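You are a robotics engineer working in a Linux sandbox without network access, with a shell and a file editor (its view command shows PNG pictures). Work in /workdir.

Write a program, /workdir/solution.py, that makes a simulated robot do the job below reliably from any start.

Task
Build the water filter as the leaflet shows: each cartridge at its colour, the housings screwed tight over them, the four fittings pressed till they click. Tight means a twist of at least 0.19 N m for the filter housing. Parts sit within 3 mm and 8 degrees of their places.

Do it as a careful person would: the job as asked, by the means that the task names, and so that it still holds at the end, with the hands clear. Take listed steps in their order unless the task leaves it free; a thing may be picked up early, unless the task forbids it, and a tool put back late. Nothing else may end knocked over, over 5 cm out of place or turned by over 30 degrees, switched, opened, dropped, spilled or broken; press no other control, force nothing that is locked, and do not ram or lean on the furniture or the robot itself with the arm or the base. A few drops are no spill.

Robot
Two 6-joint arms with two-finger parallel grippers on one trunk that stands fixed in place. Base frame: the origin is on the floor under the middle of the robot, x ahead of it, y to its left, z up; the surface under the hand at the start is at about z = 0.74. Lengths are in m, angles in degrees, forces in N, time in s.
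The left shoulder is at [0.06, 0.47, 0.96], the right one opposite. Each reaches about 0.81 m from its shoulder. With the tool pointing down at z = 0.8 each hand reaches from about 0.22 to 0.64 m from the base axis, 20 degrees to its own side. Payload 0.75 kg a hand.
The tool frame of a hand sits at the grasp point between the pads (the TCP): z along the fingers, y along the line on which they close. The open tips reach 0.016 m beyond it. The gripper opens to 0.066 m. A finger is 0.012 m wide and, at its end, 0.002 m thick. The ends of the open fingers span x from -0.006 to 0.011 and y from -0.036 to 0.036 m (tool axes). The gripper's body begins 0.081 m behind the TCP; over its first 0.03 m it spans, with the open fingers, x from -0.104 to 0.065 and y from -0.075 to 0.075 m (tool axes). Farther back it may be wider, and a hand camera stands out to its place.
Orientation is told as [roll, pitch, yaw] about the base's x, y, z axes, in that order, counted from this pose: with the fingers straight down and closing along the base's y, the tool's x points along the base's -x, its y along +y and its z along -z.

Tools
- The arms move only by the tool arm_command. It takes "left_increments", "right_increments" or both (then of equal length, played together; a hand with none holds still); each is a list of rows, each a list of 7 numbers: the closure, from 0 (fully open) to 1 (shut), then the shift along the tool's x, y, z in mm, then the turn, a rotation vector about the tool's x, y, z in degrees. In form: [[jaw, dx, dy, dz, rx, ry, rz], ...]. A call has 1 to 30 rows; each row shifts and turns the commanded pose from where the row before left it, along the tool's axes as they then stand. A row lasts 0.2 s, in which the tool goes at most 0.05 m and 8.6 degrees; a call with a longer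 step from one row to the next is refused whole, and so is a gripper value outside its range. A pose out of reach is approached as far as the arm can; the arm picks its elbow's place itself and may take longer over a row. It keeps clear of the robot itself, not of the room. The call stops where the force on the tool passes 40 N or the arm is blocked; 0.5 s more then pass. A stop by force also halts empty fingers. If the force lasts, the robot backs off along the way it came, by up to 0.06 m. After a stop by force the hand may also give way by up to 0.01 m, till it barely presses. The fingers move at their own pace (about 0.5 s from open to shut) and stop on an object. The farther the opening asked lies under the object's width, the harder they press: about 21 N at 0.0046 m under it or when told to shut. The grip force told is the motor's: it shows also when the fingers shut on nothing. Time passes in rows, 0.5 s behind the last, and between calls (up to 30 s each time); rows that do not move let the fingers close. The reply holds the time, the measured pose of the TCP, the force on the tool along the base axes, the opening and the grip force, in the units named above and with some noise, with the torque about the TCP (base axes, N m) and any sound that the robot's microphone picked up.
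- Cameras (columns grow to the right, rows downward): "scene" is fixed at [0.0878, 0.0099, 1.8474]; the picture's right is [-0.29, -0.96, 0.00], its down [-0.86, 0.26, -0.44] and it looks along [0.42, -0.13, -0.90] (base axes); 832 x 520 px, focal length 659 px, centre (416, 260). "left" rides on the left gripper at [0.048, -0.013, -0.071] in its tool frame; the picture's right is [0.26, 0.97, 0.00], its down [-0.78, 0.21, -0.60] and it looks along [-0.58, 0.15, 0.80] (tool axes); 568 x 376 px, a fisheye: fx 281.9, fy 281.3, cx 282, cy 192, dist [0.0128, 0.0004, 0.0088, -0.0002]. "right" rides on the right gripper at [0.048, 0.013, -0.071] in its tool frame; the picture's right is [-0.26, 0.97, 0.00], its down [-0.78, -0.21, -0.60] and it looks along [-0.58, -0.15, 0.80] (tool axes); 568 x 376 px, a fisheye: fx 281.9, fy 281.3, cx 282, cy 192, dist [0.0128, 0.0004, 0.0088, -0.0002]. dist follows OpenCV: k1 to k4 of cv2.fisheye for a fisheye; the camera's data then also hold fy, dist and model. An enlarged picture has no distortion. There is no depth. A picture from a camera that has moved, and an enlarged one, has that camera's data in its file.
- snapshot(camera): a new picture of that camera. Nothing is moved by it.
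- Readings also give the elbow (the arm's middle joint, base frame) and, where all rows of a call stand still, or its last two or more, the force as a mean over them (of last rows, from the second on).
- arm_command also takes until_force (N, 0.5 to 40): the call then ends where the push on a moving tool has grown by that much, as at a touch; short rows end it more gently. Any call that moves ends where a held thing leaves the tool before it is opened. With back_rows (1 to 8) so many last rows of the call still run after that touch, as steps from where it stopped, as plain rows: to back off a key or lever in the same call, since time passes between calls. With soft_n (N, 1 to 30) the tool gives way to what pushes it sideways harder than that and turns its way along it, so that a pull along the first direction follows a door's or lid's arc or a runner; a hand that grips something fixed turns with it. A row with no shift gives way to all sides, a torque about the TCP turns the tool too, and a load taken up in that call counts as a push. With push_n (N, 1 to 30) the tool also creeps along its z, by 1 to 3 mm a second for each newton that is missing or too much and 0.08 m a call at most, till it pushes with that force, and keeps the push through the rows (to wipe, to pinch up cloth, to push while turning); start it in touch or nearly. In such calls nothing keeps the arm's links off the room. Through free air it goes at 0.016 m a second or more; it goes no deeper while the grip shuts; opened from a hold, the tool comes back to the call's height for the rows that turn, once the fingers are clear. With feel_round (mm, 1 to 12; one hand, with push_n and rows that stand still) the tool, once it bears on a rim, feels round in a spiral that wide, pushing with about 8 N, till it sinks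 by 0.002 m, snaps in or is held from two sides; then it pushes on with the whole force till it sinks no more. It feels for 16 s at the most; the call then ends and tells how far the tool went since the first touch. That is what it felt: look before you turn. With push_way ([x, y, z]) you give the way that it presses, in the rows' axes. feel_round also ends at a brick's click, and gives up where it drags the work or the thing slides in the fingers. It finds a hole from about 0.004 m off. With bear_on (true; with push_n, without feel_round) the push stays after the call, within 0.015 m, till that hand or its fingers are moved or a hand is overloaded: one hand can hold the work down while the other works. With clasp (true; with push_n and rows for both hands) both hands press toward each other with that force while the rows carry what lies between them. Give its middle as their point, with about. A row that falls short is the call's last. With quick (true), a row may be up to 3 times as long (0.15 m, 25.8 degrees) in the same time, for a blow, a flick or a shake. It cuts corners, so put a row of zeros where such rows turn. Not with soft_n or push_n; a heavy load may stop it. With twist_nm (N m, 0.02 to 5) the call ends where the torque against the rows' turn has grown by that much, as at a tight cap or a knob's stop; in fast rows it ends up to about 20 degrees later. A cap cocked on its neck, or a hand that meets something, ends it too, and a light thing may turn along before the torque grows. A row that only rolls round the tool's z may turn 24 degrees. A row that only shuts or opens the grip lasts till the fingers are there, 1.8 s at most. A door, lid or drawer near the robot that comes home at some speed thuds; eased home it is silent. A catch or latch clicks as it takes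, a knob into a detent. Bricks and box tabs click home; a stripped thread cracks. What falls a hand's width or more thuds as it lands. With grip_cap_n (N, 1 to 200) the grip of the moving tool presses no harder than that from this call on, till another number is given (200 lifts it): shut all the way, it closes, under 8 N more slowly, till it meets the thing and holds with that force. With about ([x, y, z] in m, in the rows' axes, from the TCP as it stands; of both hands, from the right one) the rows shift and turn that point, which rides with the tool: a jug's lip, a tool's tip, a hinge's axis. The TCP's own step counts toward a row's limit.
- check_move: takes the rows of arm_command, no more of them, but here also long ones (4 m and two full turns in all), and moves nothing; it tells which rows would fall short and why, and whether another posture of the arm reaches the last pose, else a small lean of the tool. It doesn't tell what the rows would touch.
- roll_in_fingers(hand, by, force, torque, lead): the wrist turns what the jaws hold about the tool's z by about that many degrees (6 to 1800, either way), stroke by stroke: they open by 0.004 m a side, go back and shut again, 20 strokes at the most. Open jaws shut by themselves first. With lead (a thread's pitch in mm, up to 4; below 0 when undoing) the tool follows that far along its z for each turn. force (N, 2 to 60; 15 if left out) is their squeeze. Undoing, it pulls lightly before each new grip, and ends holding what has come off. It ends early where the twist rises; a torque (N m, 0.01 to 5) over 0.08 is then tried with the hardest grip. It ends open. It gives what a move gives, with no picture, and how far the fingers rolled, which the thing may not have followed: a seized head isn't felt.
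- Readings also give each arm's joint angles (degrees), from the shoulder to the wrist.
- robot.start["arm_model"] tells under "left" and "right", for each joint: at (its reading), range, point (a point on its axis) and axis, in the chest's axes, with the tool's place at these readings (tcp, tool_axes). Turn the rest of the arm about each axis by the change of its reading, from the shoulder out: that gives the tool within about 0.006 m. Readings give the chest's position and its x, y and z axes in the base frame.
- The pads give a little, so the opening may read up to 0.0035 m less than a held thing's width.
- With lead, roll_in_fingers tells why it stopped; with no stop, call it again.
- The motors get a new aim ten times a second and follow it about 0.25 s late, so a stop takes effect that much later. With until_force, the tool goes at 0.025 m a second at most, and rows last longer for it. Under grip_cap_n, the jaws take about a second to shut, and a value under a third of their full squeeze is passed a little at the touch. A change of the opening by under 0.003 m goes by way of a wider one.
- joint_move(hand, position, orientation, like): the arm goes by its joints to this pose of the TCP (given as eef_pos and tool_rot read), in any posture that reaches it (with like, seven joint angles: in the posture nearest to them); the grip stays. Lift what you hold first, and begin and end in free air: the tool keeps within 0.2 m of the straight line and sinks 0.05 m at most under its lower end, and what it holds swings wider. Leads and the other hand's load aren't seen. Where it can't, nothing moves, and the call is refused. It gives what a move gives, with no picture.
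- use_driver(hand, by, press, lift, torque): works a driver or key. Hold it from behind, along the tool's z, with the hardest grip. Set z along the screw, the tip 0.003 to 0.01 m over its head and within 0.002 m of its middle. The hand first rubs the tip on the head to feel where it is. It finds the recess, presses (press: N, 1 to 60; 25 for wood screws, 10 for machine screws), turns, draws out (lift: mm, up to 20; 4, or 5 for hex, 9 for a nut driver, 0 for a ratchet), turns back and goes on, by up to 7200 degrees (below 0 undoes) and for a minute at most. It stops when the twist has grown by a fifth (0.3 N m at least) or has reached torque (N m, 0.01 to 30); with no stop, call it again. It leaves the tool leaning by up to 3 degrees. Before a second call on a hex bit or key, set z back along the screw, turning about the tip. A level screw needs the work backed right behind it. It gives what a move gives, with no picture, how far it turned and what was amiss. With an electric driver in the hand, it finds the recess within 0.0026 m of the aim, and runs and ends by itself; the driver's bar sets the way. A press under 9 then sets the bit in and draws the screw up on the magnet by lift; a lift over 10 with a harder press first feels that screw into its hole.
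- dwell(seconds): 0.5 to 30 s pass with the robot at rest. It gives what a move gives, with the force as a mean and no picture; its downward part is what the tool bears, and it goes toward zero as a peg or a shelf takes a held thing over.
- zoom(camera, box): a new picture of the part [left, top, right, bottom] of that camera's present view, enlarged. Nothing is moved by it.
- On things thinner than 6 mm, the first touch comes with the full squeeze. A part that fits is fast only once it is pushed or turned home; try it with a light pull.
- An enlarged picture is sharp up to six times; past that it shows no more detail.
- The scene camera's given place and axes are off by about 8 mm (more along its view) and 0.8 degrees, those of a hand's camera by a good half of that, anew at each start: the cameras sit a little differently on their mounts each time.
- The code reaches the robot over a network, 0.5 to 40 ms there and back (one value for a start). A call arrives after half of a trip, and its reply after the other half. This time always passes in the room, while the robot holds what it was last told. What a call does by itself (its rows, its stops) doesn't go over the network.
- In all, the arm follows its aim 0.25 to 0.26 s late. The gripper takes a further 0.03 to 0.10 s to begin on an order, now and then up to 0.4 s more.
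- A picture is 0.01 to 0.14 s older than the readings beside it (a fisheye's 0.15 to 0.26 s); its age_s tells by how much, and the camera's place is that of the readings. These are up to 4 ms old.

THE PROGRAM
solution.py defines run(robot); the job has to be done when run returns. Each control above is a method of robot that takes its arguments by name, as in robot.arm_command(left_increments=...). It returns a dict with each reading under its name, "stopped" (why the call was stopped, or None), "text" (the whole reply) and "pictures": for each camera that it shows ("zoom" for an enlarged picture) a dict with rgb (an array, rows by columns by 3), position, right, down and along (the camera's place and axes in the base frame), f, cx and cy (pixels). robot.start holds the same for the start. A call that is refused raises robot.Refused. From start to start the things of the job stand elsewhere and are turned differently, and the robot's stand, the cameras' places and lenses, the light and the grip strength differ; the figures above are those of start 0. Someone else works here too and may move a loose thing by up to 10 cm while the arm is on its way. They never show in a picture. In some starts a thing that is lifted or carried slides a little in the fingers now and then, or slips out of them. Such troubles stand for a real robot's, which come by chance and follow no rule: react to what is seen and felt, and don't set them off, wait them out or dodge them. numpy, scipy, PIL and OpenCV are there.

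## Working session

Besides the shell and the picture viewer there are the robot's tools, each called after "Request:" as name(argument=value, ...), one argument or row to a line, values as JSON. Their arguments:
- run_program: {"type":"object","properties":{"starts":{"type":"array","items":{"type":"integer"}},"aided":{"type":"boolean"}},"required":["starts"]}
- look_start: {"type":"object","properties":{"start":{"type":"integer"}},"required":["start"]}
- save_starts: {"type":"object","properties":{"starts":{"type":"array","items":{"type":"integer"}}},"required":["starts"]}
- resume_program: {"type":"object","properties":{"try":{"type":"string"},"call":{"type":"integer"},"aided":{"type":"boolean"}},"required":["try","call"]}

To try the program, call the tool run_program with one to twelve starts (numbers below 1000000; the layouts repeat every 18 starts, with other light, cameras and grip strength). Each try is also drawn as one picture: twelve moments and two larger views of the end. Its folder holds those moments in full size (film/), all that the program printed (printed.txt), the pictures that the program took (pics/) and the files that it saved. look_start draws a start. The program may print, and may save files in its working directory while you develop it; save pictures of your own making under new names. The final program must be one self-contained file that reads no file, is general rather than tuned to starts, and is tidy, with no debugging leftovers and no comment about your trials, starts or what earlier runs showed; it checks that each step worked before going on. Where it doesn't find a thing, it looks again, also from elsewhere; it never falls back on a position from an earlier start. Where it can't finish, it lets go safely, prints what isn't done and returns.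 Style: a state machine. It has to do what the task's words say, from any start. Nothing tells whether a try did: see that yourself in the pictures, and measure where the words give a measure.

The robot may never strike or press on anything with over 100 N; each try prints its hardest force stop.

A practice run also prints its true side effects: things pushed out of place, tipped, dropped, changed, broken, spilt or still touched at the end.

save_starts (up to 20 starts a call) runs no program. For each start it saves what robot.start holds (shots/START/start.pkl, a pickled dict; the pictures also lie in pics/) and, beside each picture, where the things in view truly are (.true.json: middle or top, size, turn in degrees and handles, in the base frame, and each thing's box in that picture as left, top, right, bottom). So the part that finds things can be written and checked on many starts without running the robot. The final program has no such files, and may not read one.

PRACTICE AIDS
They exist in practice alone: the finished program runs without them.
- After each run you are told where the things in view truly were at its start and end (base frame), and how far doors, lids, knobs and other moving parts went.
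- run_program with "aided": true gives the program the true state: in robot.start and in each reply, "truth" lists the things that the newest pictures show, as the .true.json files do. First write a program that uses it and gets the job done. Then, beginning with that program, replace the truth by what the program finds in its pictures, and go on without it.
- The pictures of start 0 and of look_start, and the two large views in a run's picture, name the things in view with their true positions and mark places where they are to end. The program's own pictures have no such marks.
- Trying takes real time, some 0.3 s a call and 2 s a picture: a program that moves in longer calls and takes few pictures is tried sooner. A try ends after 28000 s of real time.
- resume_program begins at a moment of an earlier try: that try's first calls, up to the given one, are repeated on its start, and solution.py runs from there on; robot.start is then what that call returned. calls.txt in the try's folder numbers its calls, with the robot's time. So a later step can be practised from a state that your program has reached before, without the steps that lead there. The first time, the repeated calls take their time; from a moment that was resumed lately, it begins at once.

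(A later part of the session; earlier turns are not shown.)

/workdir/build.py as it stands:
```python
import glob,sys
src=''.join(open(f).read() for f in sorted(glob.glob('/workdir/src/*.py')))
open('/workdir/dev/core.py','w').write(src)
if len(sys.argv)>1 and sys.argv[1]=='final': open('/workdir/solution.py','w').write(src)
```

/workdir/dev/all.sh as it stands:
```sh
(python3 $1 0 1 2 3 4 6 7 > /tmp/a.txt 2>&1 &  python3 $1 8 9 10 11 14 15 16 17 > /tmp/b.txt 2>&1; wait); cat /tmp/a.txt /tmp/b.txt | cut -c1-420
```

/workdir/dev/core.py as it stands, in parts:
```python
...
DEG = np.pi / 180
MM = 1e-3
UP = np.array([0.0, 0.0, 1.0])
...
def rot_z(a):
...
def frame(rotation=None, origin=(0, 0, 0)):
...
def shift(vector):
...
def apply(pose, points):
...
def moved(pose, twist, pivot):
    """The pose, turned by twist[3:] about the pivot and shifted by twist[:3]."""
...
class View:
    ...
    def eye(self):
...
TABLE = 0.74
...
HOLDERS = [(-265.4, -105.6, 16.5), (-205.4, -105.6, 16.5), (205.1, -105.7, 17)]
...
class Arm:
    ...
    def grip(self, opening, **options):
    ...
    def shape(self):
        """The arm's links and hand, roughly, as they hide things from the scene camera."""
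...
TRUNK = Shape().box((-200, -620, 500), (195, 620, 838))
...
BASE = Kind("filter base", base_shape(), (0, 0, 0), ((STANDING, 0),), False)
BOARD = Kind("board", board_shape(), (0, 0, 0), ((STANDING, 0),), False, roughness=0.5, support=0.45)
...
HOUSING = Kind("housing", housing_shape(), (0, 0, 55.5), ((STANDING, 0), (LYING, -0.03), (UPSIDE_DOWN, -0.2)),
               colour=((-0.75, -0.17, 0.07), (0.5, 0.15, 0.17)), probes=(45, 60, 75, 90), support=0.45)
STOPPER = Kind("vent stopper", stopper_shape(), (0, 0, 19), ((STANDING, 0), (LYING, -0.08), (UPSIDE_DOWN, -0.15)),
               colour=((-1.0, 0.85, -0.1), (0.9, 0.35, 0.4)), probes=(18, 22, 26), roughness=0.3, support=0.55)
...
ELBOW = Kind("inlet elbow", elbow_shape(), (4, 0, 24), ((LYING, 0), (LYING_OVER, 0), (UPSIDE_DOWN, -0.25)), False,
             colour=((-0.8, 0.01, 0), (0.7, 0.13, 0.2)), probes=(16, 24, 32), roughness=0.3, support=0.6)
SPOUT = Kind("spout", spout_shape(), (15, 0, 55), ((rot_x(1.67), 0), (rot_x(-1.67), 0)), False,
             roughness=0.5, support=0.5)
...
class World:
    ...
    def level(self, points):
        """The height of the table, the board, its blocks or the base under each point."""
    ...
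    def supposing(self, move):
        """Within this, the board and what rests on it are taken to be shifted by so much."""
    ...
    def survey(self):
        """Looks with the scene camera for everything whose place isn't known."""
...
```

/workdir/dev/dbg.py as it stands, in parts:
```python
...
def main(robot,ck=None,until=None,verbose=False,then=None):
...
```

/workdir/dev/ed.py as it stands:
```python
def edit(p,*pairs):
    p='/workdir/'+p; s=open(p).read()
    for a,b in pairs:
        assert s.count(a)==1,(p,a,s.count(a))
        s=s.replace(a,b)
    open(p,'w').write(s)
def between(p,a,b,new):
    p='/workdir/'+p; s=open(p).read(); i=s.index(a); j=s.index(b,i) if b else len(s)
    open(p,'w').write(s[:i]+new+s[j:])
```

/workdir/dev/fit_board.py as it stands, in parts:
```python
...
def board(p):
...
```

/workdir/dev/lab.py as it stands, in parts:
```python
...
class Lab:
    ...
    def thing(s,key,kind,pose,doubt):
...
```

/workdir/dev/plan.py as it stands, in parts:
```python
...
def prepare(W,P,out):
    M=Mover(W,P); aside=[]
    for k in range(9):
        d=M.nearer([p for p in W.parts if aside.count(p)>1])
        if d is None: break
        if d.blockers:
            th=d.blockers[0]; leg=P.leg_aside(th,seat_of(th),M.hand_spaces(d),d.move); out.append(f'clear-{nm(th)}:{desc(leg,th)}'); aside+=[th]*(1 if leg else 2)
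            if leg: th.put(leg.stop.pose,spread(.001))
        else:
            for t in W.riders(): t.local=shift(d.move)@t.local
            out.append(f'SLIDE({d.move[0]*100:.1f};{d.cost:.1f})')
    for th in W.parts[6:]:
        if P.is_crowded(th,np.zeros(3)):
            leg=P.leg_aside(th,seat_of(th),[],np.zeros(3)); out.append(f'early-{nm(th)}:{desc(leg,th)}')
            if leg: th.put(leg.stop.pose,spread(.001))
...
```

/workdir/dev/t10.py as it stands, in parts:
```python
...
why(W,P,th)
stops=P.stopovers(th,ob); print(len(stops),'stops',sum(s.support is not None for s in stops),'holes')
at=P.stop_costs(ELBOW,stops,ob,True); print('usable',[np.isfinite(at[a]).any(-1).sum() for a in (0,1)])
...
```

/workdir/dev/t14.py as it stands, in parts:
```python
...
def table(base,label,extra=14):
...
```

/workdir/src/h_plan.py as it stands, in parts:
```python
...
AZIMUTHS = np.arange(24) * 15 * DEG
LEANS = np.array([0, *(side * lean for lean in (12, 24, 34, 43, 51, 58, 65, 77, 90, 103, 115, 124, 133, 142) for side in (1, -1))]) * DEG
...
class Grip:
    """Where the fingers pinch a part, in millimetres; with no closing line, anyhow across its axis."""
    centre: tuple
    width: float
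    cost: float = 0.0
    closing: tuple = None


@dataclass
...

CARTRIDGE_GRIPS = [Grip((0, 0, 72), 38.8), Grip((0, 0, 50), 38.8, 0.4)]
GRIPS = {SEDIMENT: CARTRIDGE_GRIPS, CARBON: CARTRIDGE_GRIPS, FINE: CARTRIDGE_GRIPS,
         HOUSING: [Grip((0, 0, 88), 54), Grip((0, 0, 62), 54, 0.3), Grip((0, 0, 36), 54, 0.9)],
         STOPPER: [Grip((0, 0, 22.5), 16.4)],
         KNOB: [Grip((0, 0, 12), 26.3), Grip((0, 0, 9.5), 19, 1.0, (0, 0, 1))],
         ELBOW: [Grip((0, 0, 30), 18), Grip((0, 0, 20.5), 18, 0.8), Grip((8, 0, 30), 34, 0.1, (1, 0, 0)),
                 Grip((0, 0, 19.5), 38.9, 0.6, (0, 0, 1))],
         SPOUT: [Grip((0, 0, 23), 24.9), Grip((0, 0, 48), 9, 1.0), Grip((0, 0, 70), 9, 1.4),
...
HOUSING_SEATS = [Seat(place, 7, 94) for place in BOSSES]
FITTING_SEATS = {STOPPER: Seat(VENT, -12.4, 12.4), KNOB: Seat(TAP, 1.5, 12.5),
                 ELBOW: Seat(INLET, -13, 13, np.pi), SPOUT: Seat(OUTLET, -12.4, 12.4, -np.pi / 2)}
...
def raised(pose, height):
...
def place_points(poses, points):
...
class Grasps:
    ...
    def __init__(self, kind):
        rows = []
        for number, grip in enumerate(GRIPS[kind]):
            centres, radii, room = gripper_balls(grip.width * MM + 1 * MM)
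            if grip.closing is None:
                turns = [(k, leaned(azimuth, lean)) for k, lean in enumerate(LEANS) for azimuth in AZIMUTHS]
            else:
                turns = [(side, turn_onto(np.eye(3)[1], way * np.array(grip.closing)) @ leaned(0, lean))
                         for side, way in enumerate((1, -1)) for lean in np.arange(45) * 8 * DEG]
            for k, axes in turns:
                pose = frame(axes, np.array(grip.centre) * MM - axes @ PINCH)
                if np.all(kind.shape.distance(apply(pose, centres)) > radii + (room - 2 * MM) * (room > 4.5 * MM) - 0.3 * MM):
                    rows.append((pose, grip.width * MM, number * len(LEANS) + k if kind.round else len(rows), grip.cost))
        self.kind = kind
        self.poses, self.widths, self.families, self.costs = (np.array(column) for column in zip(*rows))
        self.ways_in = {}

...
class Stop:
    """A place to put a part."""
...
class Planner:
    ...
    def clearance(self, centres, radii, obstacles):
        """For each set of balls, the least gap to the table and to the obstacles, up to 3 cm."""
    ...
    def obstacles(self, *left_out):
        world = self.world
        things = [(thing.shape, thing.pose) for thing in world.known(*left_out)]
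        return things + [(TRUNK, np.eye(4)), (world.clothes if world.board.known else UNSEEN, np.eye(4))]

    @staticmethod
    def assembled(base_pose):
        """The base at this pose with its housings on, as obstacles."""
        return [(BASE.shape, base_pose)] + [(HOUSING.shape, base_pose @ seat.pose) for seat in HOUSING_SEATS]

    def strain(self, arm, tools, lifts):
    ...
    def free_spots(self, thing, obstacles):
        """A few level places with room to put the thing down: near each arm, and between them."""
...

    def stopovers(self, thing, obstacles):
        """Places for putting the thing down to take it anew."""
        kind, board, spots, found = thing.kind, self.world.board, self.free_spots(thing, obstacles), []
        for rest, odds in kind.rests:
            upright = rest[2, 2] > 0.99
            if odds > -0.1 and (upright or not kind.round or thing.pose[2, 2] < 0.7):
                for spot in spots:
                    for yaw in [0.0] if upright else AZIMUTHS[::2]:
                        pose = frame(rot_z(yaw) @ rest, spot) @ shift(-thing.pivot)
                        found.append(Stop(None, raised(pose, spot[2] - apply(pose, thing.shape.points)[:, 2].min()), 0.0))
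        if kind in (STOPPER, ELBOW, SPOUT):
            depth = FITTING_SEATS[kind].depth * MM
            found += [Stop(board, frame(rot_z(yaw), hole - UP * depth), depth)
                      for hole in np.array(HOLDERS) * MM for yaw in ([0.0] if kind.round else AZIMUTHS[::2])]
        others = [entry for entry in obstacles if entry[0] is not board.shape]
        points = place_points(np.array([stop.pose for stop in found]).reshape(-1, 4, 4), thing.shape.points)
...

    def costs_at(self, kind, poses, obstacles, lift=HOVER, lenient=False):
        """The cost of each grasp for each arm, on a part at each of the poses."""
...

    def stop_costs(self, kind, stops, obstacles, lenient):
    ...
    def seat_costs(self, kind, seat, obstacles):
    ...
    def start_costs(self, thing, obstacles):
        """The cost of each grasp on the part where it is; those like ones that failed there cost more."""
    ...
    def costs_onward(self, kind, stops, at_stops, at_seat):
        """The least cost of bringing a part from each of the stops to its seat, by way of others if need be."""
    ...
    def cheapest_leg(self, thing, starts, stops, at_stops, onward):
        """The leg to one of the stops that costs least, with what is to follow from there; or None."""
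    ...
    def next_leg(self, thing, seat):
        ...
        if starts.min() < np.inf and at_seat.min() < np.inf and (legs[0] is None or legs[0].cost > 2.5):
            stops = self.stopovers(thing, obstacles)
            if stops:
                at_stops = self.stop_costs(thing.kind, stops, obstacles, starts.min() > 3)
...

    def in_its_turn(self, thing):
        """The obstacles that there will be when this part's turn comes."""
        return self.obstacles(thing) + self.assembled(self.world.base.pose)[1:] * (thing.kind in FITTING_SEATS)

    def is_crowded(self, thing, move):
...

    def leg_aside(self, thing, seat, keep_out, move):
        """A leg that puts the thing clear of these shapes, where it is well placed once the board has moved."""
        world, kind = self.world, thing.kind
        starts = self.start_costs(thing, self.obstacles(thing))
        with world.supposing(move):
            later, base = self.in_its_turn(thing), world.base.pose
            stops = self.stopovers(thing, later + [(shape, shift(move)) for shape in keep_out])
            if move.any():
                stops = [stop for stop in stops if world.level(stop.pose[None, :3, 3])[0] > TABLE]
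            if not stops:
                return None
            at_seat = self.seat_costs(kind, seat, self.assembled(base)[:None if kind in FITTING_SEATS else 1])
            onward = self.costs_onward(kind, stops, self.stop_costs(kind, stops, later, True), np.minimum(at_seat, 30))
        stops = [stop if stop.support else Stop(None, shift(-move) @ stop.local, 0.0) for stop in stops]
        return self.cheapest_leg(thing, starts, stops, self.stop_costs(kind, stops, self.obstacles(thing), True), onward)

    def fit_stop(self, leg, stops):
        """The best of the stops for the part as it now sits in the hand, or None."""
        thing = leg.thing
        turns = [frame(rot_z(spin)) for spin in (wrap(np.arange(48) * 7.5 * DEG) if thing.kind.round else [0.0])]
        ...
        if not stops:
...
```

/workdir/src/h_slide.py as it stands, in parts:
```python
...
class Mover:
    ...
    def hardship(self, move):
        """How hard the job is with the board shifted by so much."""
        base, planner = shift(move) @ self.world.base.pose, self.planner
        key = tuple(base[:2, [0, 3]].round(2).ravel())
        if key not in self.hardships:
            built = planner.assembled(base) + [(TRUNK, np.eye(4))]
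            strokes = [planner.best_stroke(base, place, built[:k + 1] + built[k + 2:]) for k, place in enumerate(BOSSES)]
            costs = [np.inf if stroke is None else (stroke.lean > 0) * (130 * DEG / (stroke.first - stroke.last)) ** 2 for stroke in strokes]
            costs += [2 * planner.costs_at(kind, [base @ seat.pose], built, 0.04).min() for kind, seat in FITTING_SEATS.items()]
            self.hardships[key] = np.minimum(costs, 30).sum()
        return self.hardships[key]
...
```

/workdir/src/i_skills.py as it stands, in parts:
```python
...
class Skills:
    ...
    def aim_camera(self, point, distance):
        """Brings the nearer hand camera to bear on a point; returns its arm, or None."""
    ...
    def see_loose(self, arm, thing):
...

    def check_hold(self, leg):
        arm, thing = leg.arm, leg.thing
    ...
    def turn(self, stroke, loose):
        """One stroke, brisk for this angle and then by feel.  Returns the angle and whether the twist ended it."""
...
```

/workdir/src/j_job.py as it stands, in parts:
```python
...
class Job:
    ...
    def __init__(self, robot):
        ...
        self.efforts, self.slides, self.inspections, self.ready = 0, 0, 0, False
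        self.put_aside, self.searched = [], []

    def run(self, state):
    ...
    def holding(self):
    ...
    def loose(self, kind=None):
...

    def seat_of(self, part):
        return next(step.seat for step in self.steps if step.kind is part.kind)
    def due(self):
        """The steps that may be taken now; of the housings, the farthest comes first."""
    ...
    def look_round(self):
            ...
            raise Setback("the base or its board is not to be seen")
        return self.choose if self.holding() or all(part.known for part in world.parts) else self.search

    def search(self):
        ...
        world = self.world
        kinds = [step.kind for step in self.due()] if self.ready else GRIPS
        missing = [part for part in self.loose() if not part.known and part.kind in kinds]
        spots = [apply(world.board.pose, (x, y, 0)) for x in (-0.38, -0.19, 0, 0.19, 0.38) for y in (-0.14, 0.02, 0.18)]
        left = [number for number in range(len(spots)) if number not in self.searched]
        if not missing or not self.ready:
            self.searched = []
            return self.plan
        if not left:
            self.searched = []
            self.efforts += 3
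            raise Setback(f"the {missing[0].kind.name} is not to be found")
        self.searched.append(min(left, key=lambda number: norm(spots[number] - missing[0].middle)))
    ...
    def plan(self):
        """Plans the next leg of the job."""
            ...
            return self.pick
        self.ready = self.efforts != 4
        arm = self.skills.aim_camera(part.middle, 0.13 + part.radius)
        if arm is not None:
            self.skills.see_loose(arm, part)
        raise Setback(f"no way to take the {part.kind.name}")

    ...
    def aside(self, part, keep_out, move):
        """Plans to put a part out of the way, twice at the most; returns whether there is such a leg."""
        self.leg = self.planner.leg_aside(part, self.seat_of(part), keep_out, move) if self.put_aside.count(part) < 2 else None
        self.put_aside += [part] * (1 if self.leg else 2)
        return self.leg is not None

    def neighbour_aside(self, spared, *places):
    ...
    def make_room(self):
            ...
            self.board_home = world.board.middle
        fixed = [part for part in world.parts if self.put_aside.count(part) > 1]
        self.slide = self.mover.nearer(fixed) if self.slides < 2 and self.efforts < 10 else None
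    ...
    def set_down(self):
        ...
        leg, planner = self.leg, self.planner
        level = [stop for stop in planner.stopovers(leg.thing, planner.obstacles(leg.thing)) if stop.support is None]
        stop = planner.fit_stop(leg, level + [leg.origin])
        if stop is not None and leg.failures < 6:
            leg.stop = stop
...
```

```bash
cd /workdir/dev; python3 - <<'E'
from ed import edit,between
edit('src/h_plan.py',
("""         ELBOW: [Grip((0, 0, 30), 18), Grip((0, 0, 20.5), 18, 0.8), Grip((8, 0, 30), 34, 0.1, (1, 0, 0)),
                 Grip((0, 0, 19.5), 38.9, 0.6, (0, 0, 1))],""",
"""         ELBOW: [Grip((0, 0, 30), 18), Grip((0, 0, 34.5), 18, 0.5), Grip((0, 0, 20.5), 18, 0.8),
                 Grip((8, 0, 30), 34, 0.1, (1, 0, 0)), Grip((0, 0, 19.5), 38.9, 0.6, (0, 0, 1))],"""),
('''    def assembled(base_pose):
        """The base at this pose with its housings on, as obstacles."""
        return [(BASE.shape, base_pose)] + [(HOUSING.shape, base_pose @ seat.pose) for seat in HOUSING_SEATS]
''','''    def assembled(base_pose, kind):
        """The base at this pose as it is built when such a part's turn comes, as obstacles."""
        seats = [(HOUSING, seat) for seat in HOUSING_SEATS] + list(FITTING_SEATS.items())
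        count = 3 + list(FITTING_SEATS).index(kind) if kind in FITTING_SEATS else 3 * (kind is HOUSING)
        return [(BASE.shape, base_pose)] + [(earlier.shape, base_pose @ seat.pose) for earlier, seat in seats[:count]]
'''),
("""        return self.obstacles(thing) + self.assembled(self.world.base.pose)[1:] * (thing.kind in FITTING_SEATS)
""","""        return self.obstacles(thing) + self.assembled(self.world.base.pose, thing.kind)[1:] * (thing.kind in FITTING_SEATS)
"""))
between('src/h_plan.py','    def stopovers(self','    def costs_at(','''    def level_stops(self, thing, obstacles):
        """Places for laying or standing the thing on the board or the table."""
        kind, spots, stops = thing.kind, self.free_spots(thing, obstacles), []
        for rest, odds in kind.rests:
            upright = rest[2, 2] > 0.99
            if odds > -0.1 and (upright or not kind.round or thing.pose[2, 2] < 0.7):
                for spot in spots:
                    for yaw in [0.0] if upright else AZIMUTHS[::2]:
                        pose = frame(rot_z(yaw) @ rest, spot) @ shift(-thing.pivot)
                        stops.append(Stop(None, raised(pose, spot[2] - apply(pose, thing.shape.points)[:, 2].min()), 0.0))
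        return self.with_room(thing, stops, obstacles)

    def hole_stops(self, thing, obstacles):
        """Places for standing the thing in a hole of the board's blocks."""
        if thing.kind not in (STOPPER, ELBOW, SPOUT):
            return []
        depth = FITTING_SEATS[thing.kind].depth * MM
        stops = [Stop(self.world.board, frame(rot_z(yaw), hole - UP * depth), depth)
                 for hole in np.array(HOLDERS) * MM for yaw in ([0.0] if thing.kind.round else AZIMUTHS[::2])]
        return self.with_room(thing, stops, obstacles)

    def with_room(self, thing, stops, obstacles):
        others = [entry for entry in obstacles if entry[0] is not BOARD.shape]
        points = place_points(np.array([stop.pose for stop in stops]).reshape(-1, 4, 4), thing.shape.points)
        gaps = self.clearance(np.maximum(points, (-9, -9, TABLE + 0.01)), 0.0, others)
        return [stop for stop, gap in zip(stops, gaps) if gap > 0.008]

''')
edit('src/h_plan.py',("            stops = self.stopovers(thing, obstacles)\n","            stops = self.level_stops(thing, obstacles) + self.hole_stops(thing, obstacles)\n"))
between('src/h_plan.py','    def leg_aside(self','    def fit_stop(','''    def leg_aside(self, thing, seat, keep_out, move):
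        """A leg that puts the thing clear of these shapes, where it is well placed once the board has moved."""
        world, kind = self.world, thing.kind
        starts = self.start_costs(thing, self.obstacles(thing))
        with world.supposing(move):
            later = self.in_its_turn(thing)
            stops = self.level_stops(thing, later + [(shape, shift(move)) for shape in keep_out]) + self.hole_stops(thing, later)
            if move.any():
                stops = [stop for stop in stops if world.level(stop.pose[None, :3, 3])[0] > TABLE]
            if not stops:
                return None
            at_seat = self.seat_costs(kind, seat, self.assembled(world.base.pose, kind)[:None if kind in FITTING_SEATS else 1])
            onward = self.costs_onward(kind, stops, self.stop_costs(kind, stops, later, True), np.minimum(at_seat, 30))
        if move.any():      # a hand needs the whole of the square block
            onward[[stop.support is not None and stop.local[0, 3] > 0 for stop in stops]] = np.inf
        stops = [stop if stop.support else Stop(None, shift(-move) @ stop.local, 0.0) for stop in stops]
        return self.cheapest_leg(thing, starts, stops, self.stop_costs(kind, stops, self.obstacles(thing), True), onward)

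''')
edit('src/h_slide.py',("""            built = planner.assembled(base) + [(TRUNK, np.eye(4))]
""","""            built = planner.assembled(base, HOUSING) + [(TRUNK, np.eye(4))]
"""),
("""            costs += [2 * planner.costs_at(kind, [base @ seat.pose], built, 0.04).min() for kind, seat in FITTING_SEATS.items()]
""","""            costs += [2 * planner.costs_at(kind, [base @ seat.pose], planner.assembled(base, kind) + built[-1:], 0.04).min()
                      for kind, seat in FITTING_SEATS.items()]
"""))
edit('src/j_job.py',("""        level = [stop for stop in planner.stopovers(leg.thing, planner.obstacles(leg.thing)) if stop.support is None]
        stop = planner.fit_stop(leg, level + [leg.origin])
""","""        stop = planner.fit_stop(leg, planner.level_stops(leg.thing, planner.obstacles(leg.thing)) + [leg.origin])
"""),
("""        self.put_aside, self.searched = [], []
""","""        self.put_aside, self.searched, self.hidden = [], [], []
"""),
("""    def seat_of(self, part):""","""    def missing(self):
        \"\"\"The loose parts to look for; one that a search has failed to find can wait till its turn.\"\"\"
        kinds = [step.kind for step in self.due()] if self.ready else []
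        return [part for part in self.loose() if not part.known and (part.kind in kinds or part not in self.hidden)]

    def seat_of(self, part):"""),
("""        return self.choose if self.holding() or all(part.known for part in world.parts) else self.search
""","""        return self.search if self.missing() and not self.holding() else self.choose
"""),
("""        world = self.world
        kinds = [step.kind for step in self.due()] if self.ready else GRIPS
        missing = [part for part in self.loose() if not part.known and part.kind in kinds]
""","""        world, missing = self.world, self.missing()
"""),
("""        if not missing or not self.ready:
            self.searched = []
            return self.plan
        if not left:
            self.searched = []
            self.efforts += 3
""","""        if not missing:
            self.searched = []
            return self.plan
        if not left:
            self.searched, self.hidden = [], missing
            self.efforts += 3
"""),
("""        kinds = [step.kind for step in self.due()] if self.ready else GRIPS
        if not (world.base.known and world.board.known) or any(not part.known for part in self.loose() if part.kind in kinds):
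            return self.look_round
        return self.plan
""","""        return self.plan if world.base.known and world.board.known and not self.missing() else self.look_round
"""),
("""        self.ready = self.efforts != 4
        arm = self.skills.aim_camera(part.middle, 0.13 + part.radius)
        if arm is not None:
            self.skills.see_loose(arm, part)
        raise Setback""","""        self.ready = self.efforts != 4
        self.skills.study(part)
        raise Setback"""),
("""        self.leg = self.planner.leg_aside(part, self.seat_of(part), keep_out, move) if self.put_aside.count(part) < 2 else None
        self.put_aside += [part] * (1 if self.leg else 2)
        return self.leg is not None
""","""        if self.put_aside.count(part) > 2:
            return False
        self.put_aside.append(part)
        self.leg = self.planner.leg_aside(part, self.seat_of(part), keep_out, move)
        if self.leg is None and self.put_aside.count(part) == 1:
            self.skills.study(part)
        return self.leg is not None
"""),
("out of the way, twice at the most;","out of the way, three times at the most;"),
("self.put_aside.count(part) > 1]","self.put_aside.count(part) > 2]"))
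edit('src/i_skills.py',("""    def check_hold(self, leg):""","""    def study(self, thing):
        \"\"\"Takes a closer look at a loose part, from a new side.\"\"\"
        arm = self.aim_camera(thing.middle, 0.13 + thing.radius)
        if arm is not None:
            self.see_loose(arm, thing)

    def check_hold(self, leg):"""))
edit('dev/plan.py',("aside.count(p)>1","aside.count(p)>2"),("aside+=[th]*(1 if leg else 2)","aside+=[th]"))
E
echo '(python3 $1 0 1 2 3 4 5 6 7 8 > /tmp/a.txt 2>&1 &  python3 $1 9 10 11 12 13 14 15 16 17 > /tmp/b.txt 2>&1; wait); cat /tmp/a.txt /tmp/b.txt | cut -c1-420' > all.sh
cd ..; python3 build.py; cd dev; sh all.sh plan.py
```

```text
0 30s 4s ca:l34>34(0.2) ca:l33>34(0.2) ca:r13>12(0.0) ho:r24>24(0.1) [r22/160] ho:r0>0(0.0) [r0/320] ho:r34>34(0.2) [r0/320] st:r12>12(0.2) kn:r12>12(0.1) el:l35>56h(3.5),r24>24 sp:r14>16t(5.8),r53>43h,r34>34
1 41s early-sp:r5>6t 15s ca:l50>51t(3.1),r24>24 ca:l51>51(0.7) ca:r23>24(0.1) ho:r12>12(0.0) [r0/320] ho:r0>0(0.0) [r0/320] ho:r52>52t(5.5),r25>65 [r0/315] st:l33>34(0.5) kn:r24>24(0.2) el:l29>30t(9.4),l6>6t,l26>64h,l34>34 sp:r53>43h(3.3),r34>34
2 31s 7s ca:r58>58(1.3) ca:r43>43(0.8) ca:r25>24(0.0) ho:r43>43(0.4) [r38/85] ho:r24>24(0.0) [r30/130] ho:r12>12(0.0) [r0/320] st:r24>25(0.1) kn:r12>13(0.2) el:l15>18t(6.0),l34>56h,r16>17 sp:r44>58h(3.3),r34>34
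3 56s clear-ho:r0>0t clear-st:l12>12h clear-el:r8>24t SLIDE(-11.0;4.4) 39s ca:l51>51(0.6) ca:l24>24(0.1) ca:l11>12(0.0) ho:NONE [r38/85] ho:r34>34(0.2) [r38/120] ho:r24>24(0.0) [l0/315] st:r24>24(0.0) kn:r12>12(0.1) el:r42>48h(3.1),r34>34 sp:r41>58h(5.4),r34>34
4 34s 1s ca:r34>34(0.2) ca:r43>43(0.5) ca:r12>12(0.0) ho:r0>0(0.0) [r0/315] ho:r12>12(0.0) [r0/320] ho:r21>13t(3.6),r25>65 [r0/320] st:r24>24(0.0) kn:r17>43(0.2) el:r27>64h(4.8),r8>8 sp:r20>19t(6.6),l53>43h,r34>34
5 42s SLIDE(-11.0;3.5) 5s ca:l24>24(0.0) ca:l24>24(0.1) ca:r44>43(0.4) ho:r12>12(0.0) [r0/320] ho:r0>0(0.0) [r0/320] ho:r12>12(0.0) [r0/320] st:l25>24(0.1) kn:r34>34(1.3) el:l30>30t(7.4),l42>48h,l56>56 sp:r21>19t(5.3),l53>43h,l34>34
6 71s clear-ca:l12>12t clear-el:l20>12h SLIDE(-5.3;3.7) 40s ca:l43>43(0.3) ca:r34>33(0.2) ca:r24>23(0.0) ho:r24>23(0.2) [r38/130] ho:r12>11(0.0) [r0/320] ho:r25>25t(3.6),l32>57 [r0/320] st:l43>42(0.5) kn:r24>23(0.2) el:l51>50(3.2) sp:r33>65h(5.4),l34>34
7 89s clear-sp:r24>51h clear-sp:l12>12h clear-sp:l12>12h clear-ca:l11>12t SLIDE(-11.0;4.5) 76s ca:r34>34(0.1) ca:l33>34(0.3) ca:r12>12(0.0) ho:r34>34(0.2) [r38/115] ho:r24>24(0.1) [r30/145] ho:r12>12(0.0) [r0/320] st:r12>12(0.1) kn:r43>43(0.7) el:r18>18t(5.6),r42>48h,r34>34 sp:r34>34(0.3)
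8 27s 6s ca:r65>65(2.7) ca:l65>65(1.7) ca:r34>34(0.2) ho:r34>34(0.3) [r38/95] ho:r24>24(0.0) [r30/140] ho:r12>12(0.0) [r0/315] st:l43>43(0.6) kn:r9>12(0.1) el:r27>26t(5.8),r34>56h,l34>34 sp:r53>43h(3.3),r34>34
9 54s SLIDE(-8.9;3.6) 8s ca:r34>33(0.2) ca:r43>43(0.3) ca:r26>24(0.0) ho:r34>33(0.2) [r38/115] ho:r24>24(0.1) [r0/320] ho:r0>1(0.0) [r0/320] st:l43>43(0.5) kn:r43>43(2.0) el:r6>6t(9.2),l42>48h,l51>51 sp:r13>19t(5.3),l53>43h,l34>34
10 15s 1s ca:r51>51(0.8) ca:l58>58(1.4) ca:r24>24(0.0) ho:r24>24(0.1) [r22/155] ho:r12>12(0.0) [r0/320] ho:r13>12(0.0) [r0/320] st:r12>12(0.1) kn:r8>34(0.3) el:l26>64h(3.2),r24>24 sp:r54>43h(4.0),r34>34
11 23s 1s ca:l43>43t(2.9),r24>24 ca:l51>51(0.5) ca:r35>34(0.2) ho:r12>12(0.0) [r0/320] ho:r0>0(0.0) [r0/315] ho:r43>43t(4.0),r25>65 [r0/320] st:r12>12(0.1) kn:r12>12(0.3) el:r41>48h(4.1),r16>16 sp:r37>51h(3.5),r34>34
12 35s 1s ca:r43>43(0.5) ca:l43>43(0.5) ca:r24>24(0.0) ho:r24>24(0.1) [r14/165] ho:r0>0(0.0) [r0/320] ho:r12>12(0.0) [r0/320] st:l0>0h(2.1),r24>24 kn:r24>24(1.4) el:l22>18t(5.9),r42>48h,r16>16 sp:r16>16t(5.7),r53>43h,r34>34
13 26s SLIDE(-8.5;3.5) 6s ca:l12>13(0.0) ca:l33>35(0.3) ca:r35>34(0.2) ho:r24>24(0.1) [r38/145] ho:r12>12(0.0) [r0/320] ho:r0>1(0.0) [r0/320] st:l24>25(0.2) kn:r0>0t(2.3),l12>12 el:NONE sp:l7>6t(8.8),l53>43h,l34>34
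14 34s clear-kn:r0>0t SLIDE(-11.0;3.4) 15s ca:l57>58(0.9) ca:l43>43(0.4) ca:r26>24(0.0) ho:r34>34(0.2) [l38/125] ho:r24>24(0.0) [r14/155] ho:r12>12(0.0) [r0/320] st:r12>12(0.1) kn:r24>24(0.1) el:r4>2t(6.2),l42>48h,l34>34 sp:r49>43h(3.5),r34>34
15 47s 1s ca:r34>34(0.2) ca:l43>43(0.4) ca:r13>12(0.0) ho:r34>34(0.2) [r38/115] ho:r24>24(0.1) [r14/175] ho:r0>0(0.0) [r0/320] st:l43>43h(2.8),r24>24 kn:r24>24(0.1) el:r7>6t(5.4),r42>48h,r34>34 sp:l51>51h(6.5),l0>0h,r34>34
16 35s 1s ca:r24>25(0.0) ca:r34>33(0.2) ca:r1>1(0.0) ho:r0>1(0.0) [r0/320] ho:r0>1(0.0) [r0/320] ho:r0>1(0.0) [r0/320] st:r12>12(0.1) kn:r34>34(0.3) el:l35>40t(7.0),l42>48h,r16>16 sp:r35>58h(4.3),r34>34
17 51s 10s ca:l23>24t(2.0),r12>12 ca:l43>43(0.5) ca:l33>34(0.2) ho:r43>43(0.6) [l38/95] ho:r34>34(0.2) [r38/110] ho:r37>34t(5.4),r39>51 [r30/155] st:r24>24(0.1) kn:r13>12(0.1) el:l45>48t(11.7),l26>64h,l16>16 sp:r30>58h(6.2),r34>34
```

```bash
cd /workdir/dev; python3 - <<'E'
from ed import edit,between
edit('src/h_plan.py',("""        if move.any():      # a hand needs the whole of the square block
            onward[[stop.support is not None and stop.local[0, 3] > 0 for stop in stops]] = np.inf
""","""        if move.any():      # beside a hand there is room for a low part in the long block, and no more
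            onward[[stop.support is not None and (stop.local[0, 3] > 0 or kind is SPOUT) for stop in stops]] = np.inf
"""))
E
cd ..; python3 build.py; cd dev; sed -i 's/P.stopovers(th,ob)/P.level_stops(th,ob)+P.hole_stops(th,ob)/' t10.py; python3 t10.py 13 2>&1 | cut -c1-260 & python3 plan.py 7; wait
```

```text
['SLIDE(-8.5;3.5)']
start [ 0 37] [  inf 0.173] seat [[0]
 [0]] [[inf]
 [inf]] base [ 0.444 -0.044  0.783] 171.71266800286256
[0] inlet elbow [0.44  0.105 0.758] z [ 1.    -0.001  0.01 ]
[0]    right dist 0.689 reach 9 [(-18.3, 'housing', 39, 41), (-29.2, 'housing', 39, 37), (-39.2, 'housing', 39, 45), (-45.7, 'housing', 39, 49), (-53.3, 'housing', 39, 53)]
[0]    left dist 0.527 reach 48 [(5.0, 'board', 39, 1), (4.7, 'board', 39, 5), (4.7, 'board', 39, 4), (4.5, 'board', 39, 7), (4.3, 'board', 39, 9)]
276 stops 36 holes
usable [np.int64(258), np.int64(123)]
onward 0 inf
[0] inlet elbow [ 0.557 -0.022  0.795] z [-0.009  0.006  1.   ]
[0]    right dist 0.669 reach 86 [(-18.6, 'housing', 18, 44), (-18.6, 'housing', 18, 44), (-18.6, 'housing', 18, 44), (-23.5, 'housing', 34, 32), (-23.7, 'housing', 18, 43), (-23.7, 'housing', 18, 43), (-24.0, 'housing', 18, 34), (-24.0, 'housing', 18, 34)]
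[0]    left dist 0.699 reach 60 [(-0.3, 'housing', 18, 44), (-2.2, 'housing', 18, 44), (-2.2, 'housing', 18, 44), (-2.8, 'housing', 18, 44), (-3.1, 'housing', 18, 35), (-3.1, 'housing', 18, 35), (-14.2, 'housing', 18, 35), (-14.2, 'housing', 18, 35)]
7 60s clear-sp:r18>16t SLIDE(-11.0;3.6) 26s ca:r34>34(0.1) ca:l33>34(0.3) ca:l23>24(0.1) ho:r34>34(0.2) [r38/115] ho:r24>24(0.1) [r30/145] ho:r12>12(0.0) [r0/320] st:r12>12(0.1) kn:r43>43(0.7) el:l4>2t(5.4),l42>48h,l34>34 sp:l53>43h(5.1),l12>12h,r34>34
```

```bash
cd /workdir/dev; python3 - <<'E'
from ed import edit,between
edit('src/h_plan.py',("""    closing: tuple = None
""","""    closing: tuple = None
    azimuths: tuple = tuple(AZIMUTHS)
"""),
("for k, lean in enumerate(LEANS) for azimuth in AZIMUTHS]","for k, lean in enumerate(LEANS) for azimuth in grip.azimuths]"),
("Grip((0, 0, 34.5), 18, 0.5)","Grip((0, 0, 34.5), 18, 0.5, None, PAST_NOZZLE)"),
("CARTRIDGE_GRIPS = [","PAST_NOZZLE = tuple((half + side * angle) * DEG for half in (0, 180) for side in (1, -1) for angle in (25, 31, 36, 41))\nCARTRIDGE_GRIPS = ["))
E
cd ..; python3 build.py; cd dev; python3 plan.py 13 5 > /tmp/a.txt & python3 plan.py 9 6; wait; cat /tmp/a.txt
```

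```text
9 50s SLIDE(-8.9;3.6) 8s ca:r34>33(0.2) ca:r43>43(0.3) ca:r26>24(0.0) ho:r34>33(0.2) [r38/115] ho:r24>24(0.1) [r0/320] ho:r0>1(0.0) [r0/320] st:l43>43(0.5) kn:r43>43(2.0) el:r6>6t(9.2),l42>48h,l51>51 sp:r13>19t(5.3),l53>43h,l34>34
6 45s clear-el:l21>12h SLIDE(-3.0;3.1) 23s ca:l43>43(0.3) ca:r34>33(0.1) ca:r24>23(0.0) ho:r34>33(0.2) [r38/115] ho:r12>11(0.0) [r0/320] ho:r25>25t(3.6),l32>57 [r0/315] st:l43>42(0.6) kn:l34>33(0.1) el:l58>57(3.0) sp:r40>58h(3.6),l34>34
13 31s SLIDE(-6.0;3.3) 8s ca:l24>25(0.0) ca:l33>35(0.2) ca:r35>34(0.1) ho:r34>34(0.2) [r38/125] ho:r12>12(0.1) [r0/320] ho:r12>12(0.0) [r0/320] st:l34>35(0.3) kn:r12>12t(2.1),l12>12 el:l8>6t(6.9),l34>56h,l43>44 sp:l54>43h(3.8),l34>34
5 31s 5s ca:l42>43(0.6) ca:l51>51(0.6) ca:l14>12t(2.2),r34>34 ho:r34>34(0.2) [r38/125] ho:r24>24(0.0) [r0/315] ho:r34>34(0.2) [r0/320] st:l43>43(0.5) kn:r34>34t(3.1),l24>24 el:l23>22t(8.4),l26>64h,l51>51 sp:r39>58h(4.8),r43>43
```

```bash
cd /workdir/dev; python3 - <<'E'
from ed import edit,between
edit('src/h_slide.py',('''        """How hard the job is with the board shifted by so much."""
        base, planner = shift(move) @ self.world.base.pose, self.planner
''','''        """How hard the job is with the board shifted by so much, and a little reach to spare."""
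        base, planner = shift(move + (0.012, 0, 0)) @ self.world.base.pose, self.planner
'''))
E
cd ..; python3 build.py; cat > solution.py <<'E'
import sys; sys.path.insert(0,'/workdir/dev'); import dbg
def run(robot): dbg.main(robot)
E
rm -rf dev/src_022; cp -r src dev/src_022
df -h /workdir | tail -1; free -m
```

```text
/dev/vda        252G  3.6G   78G   5% /
               total        used        free      shared  buff/cache   available
Mem:            3984         363        3362          13         493        3621
Swap:              0           0           0
```

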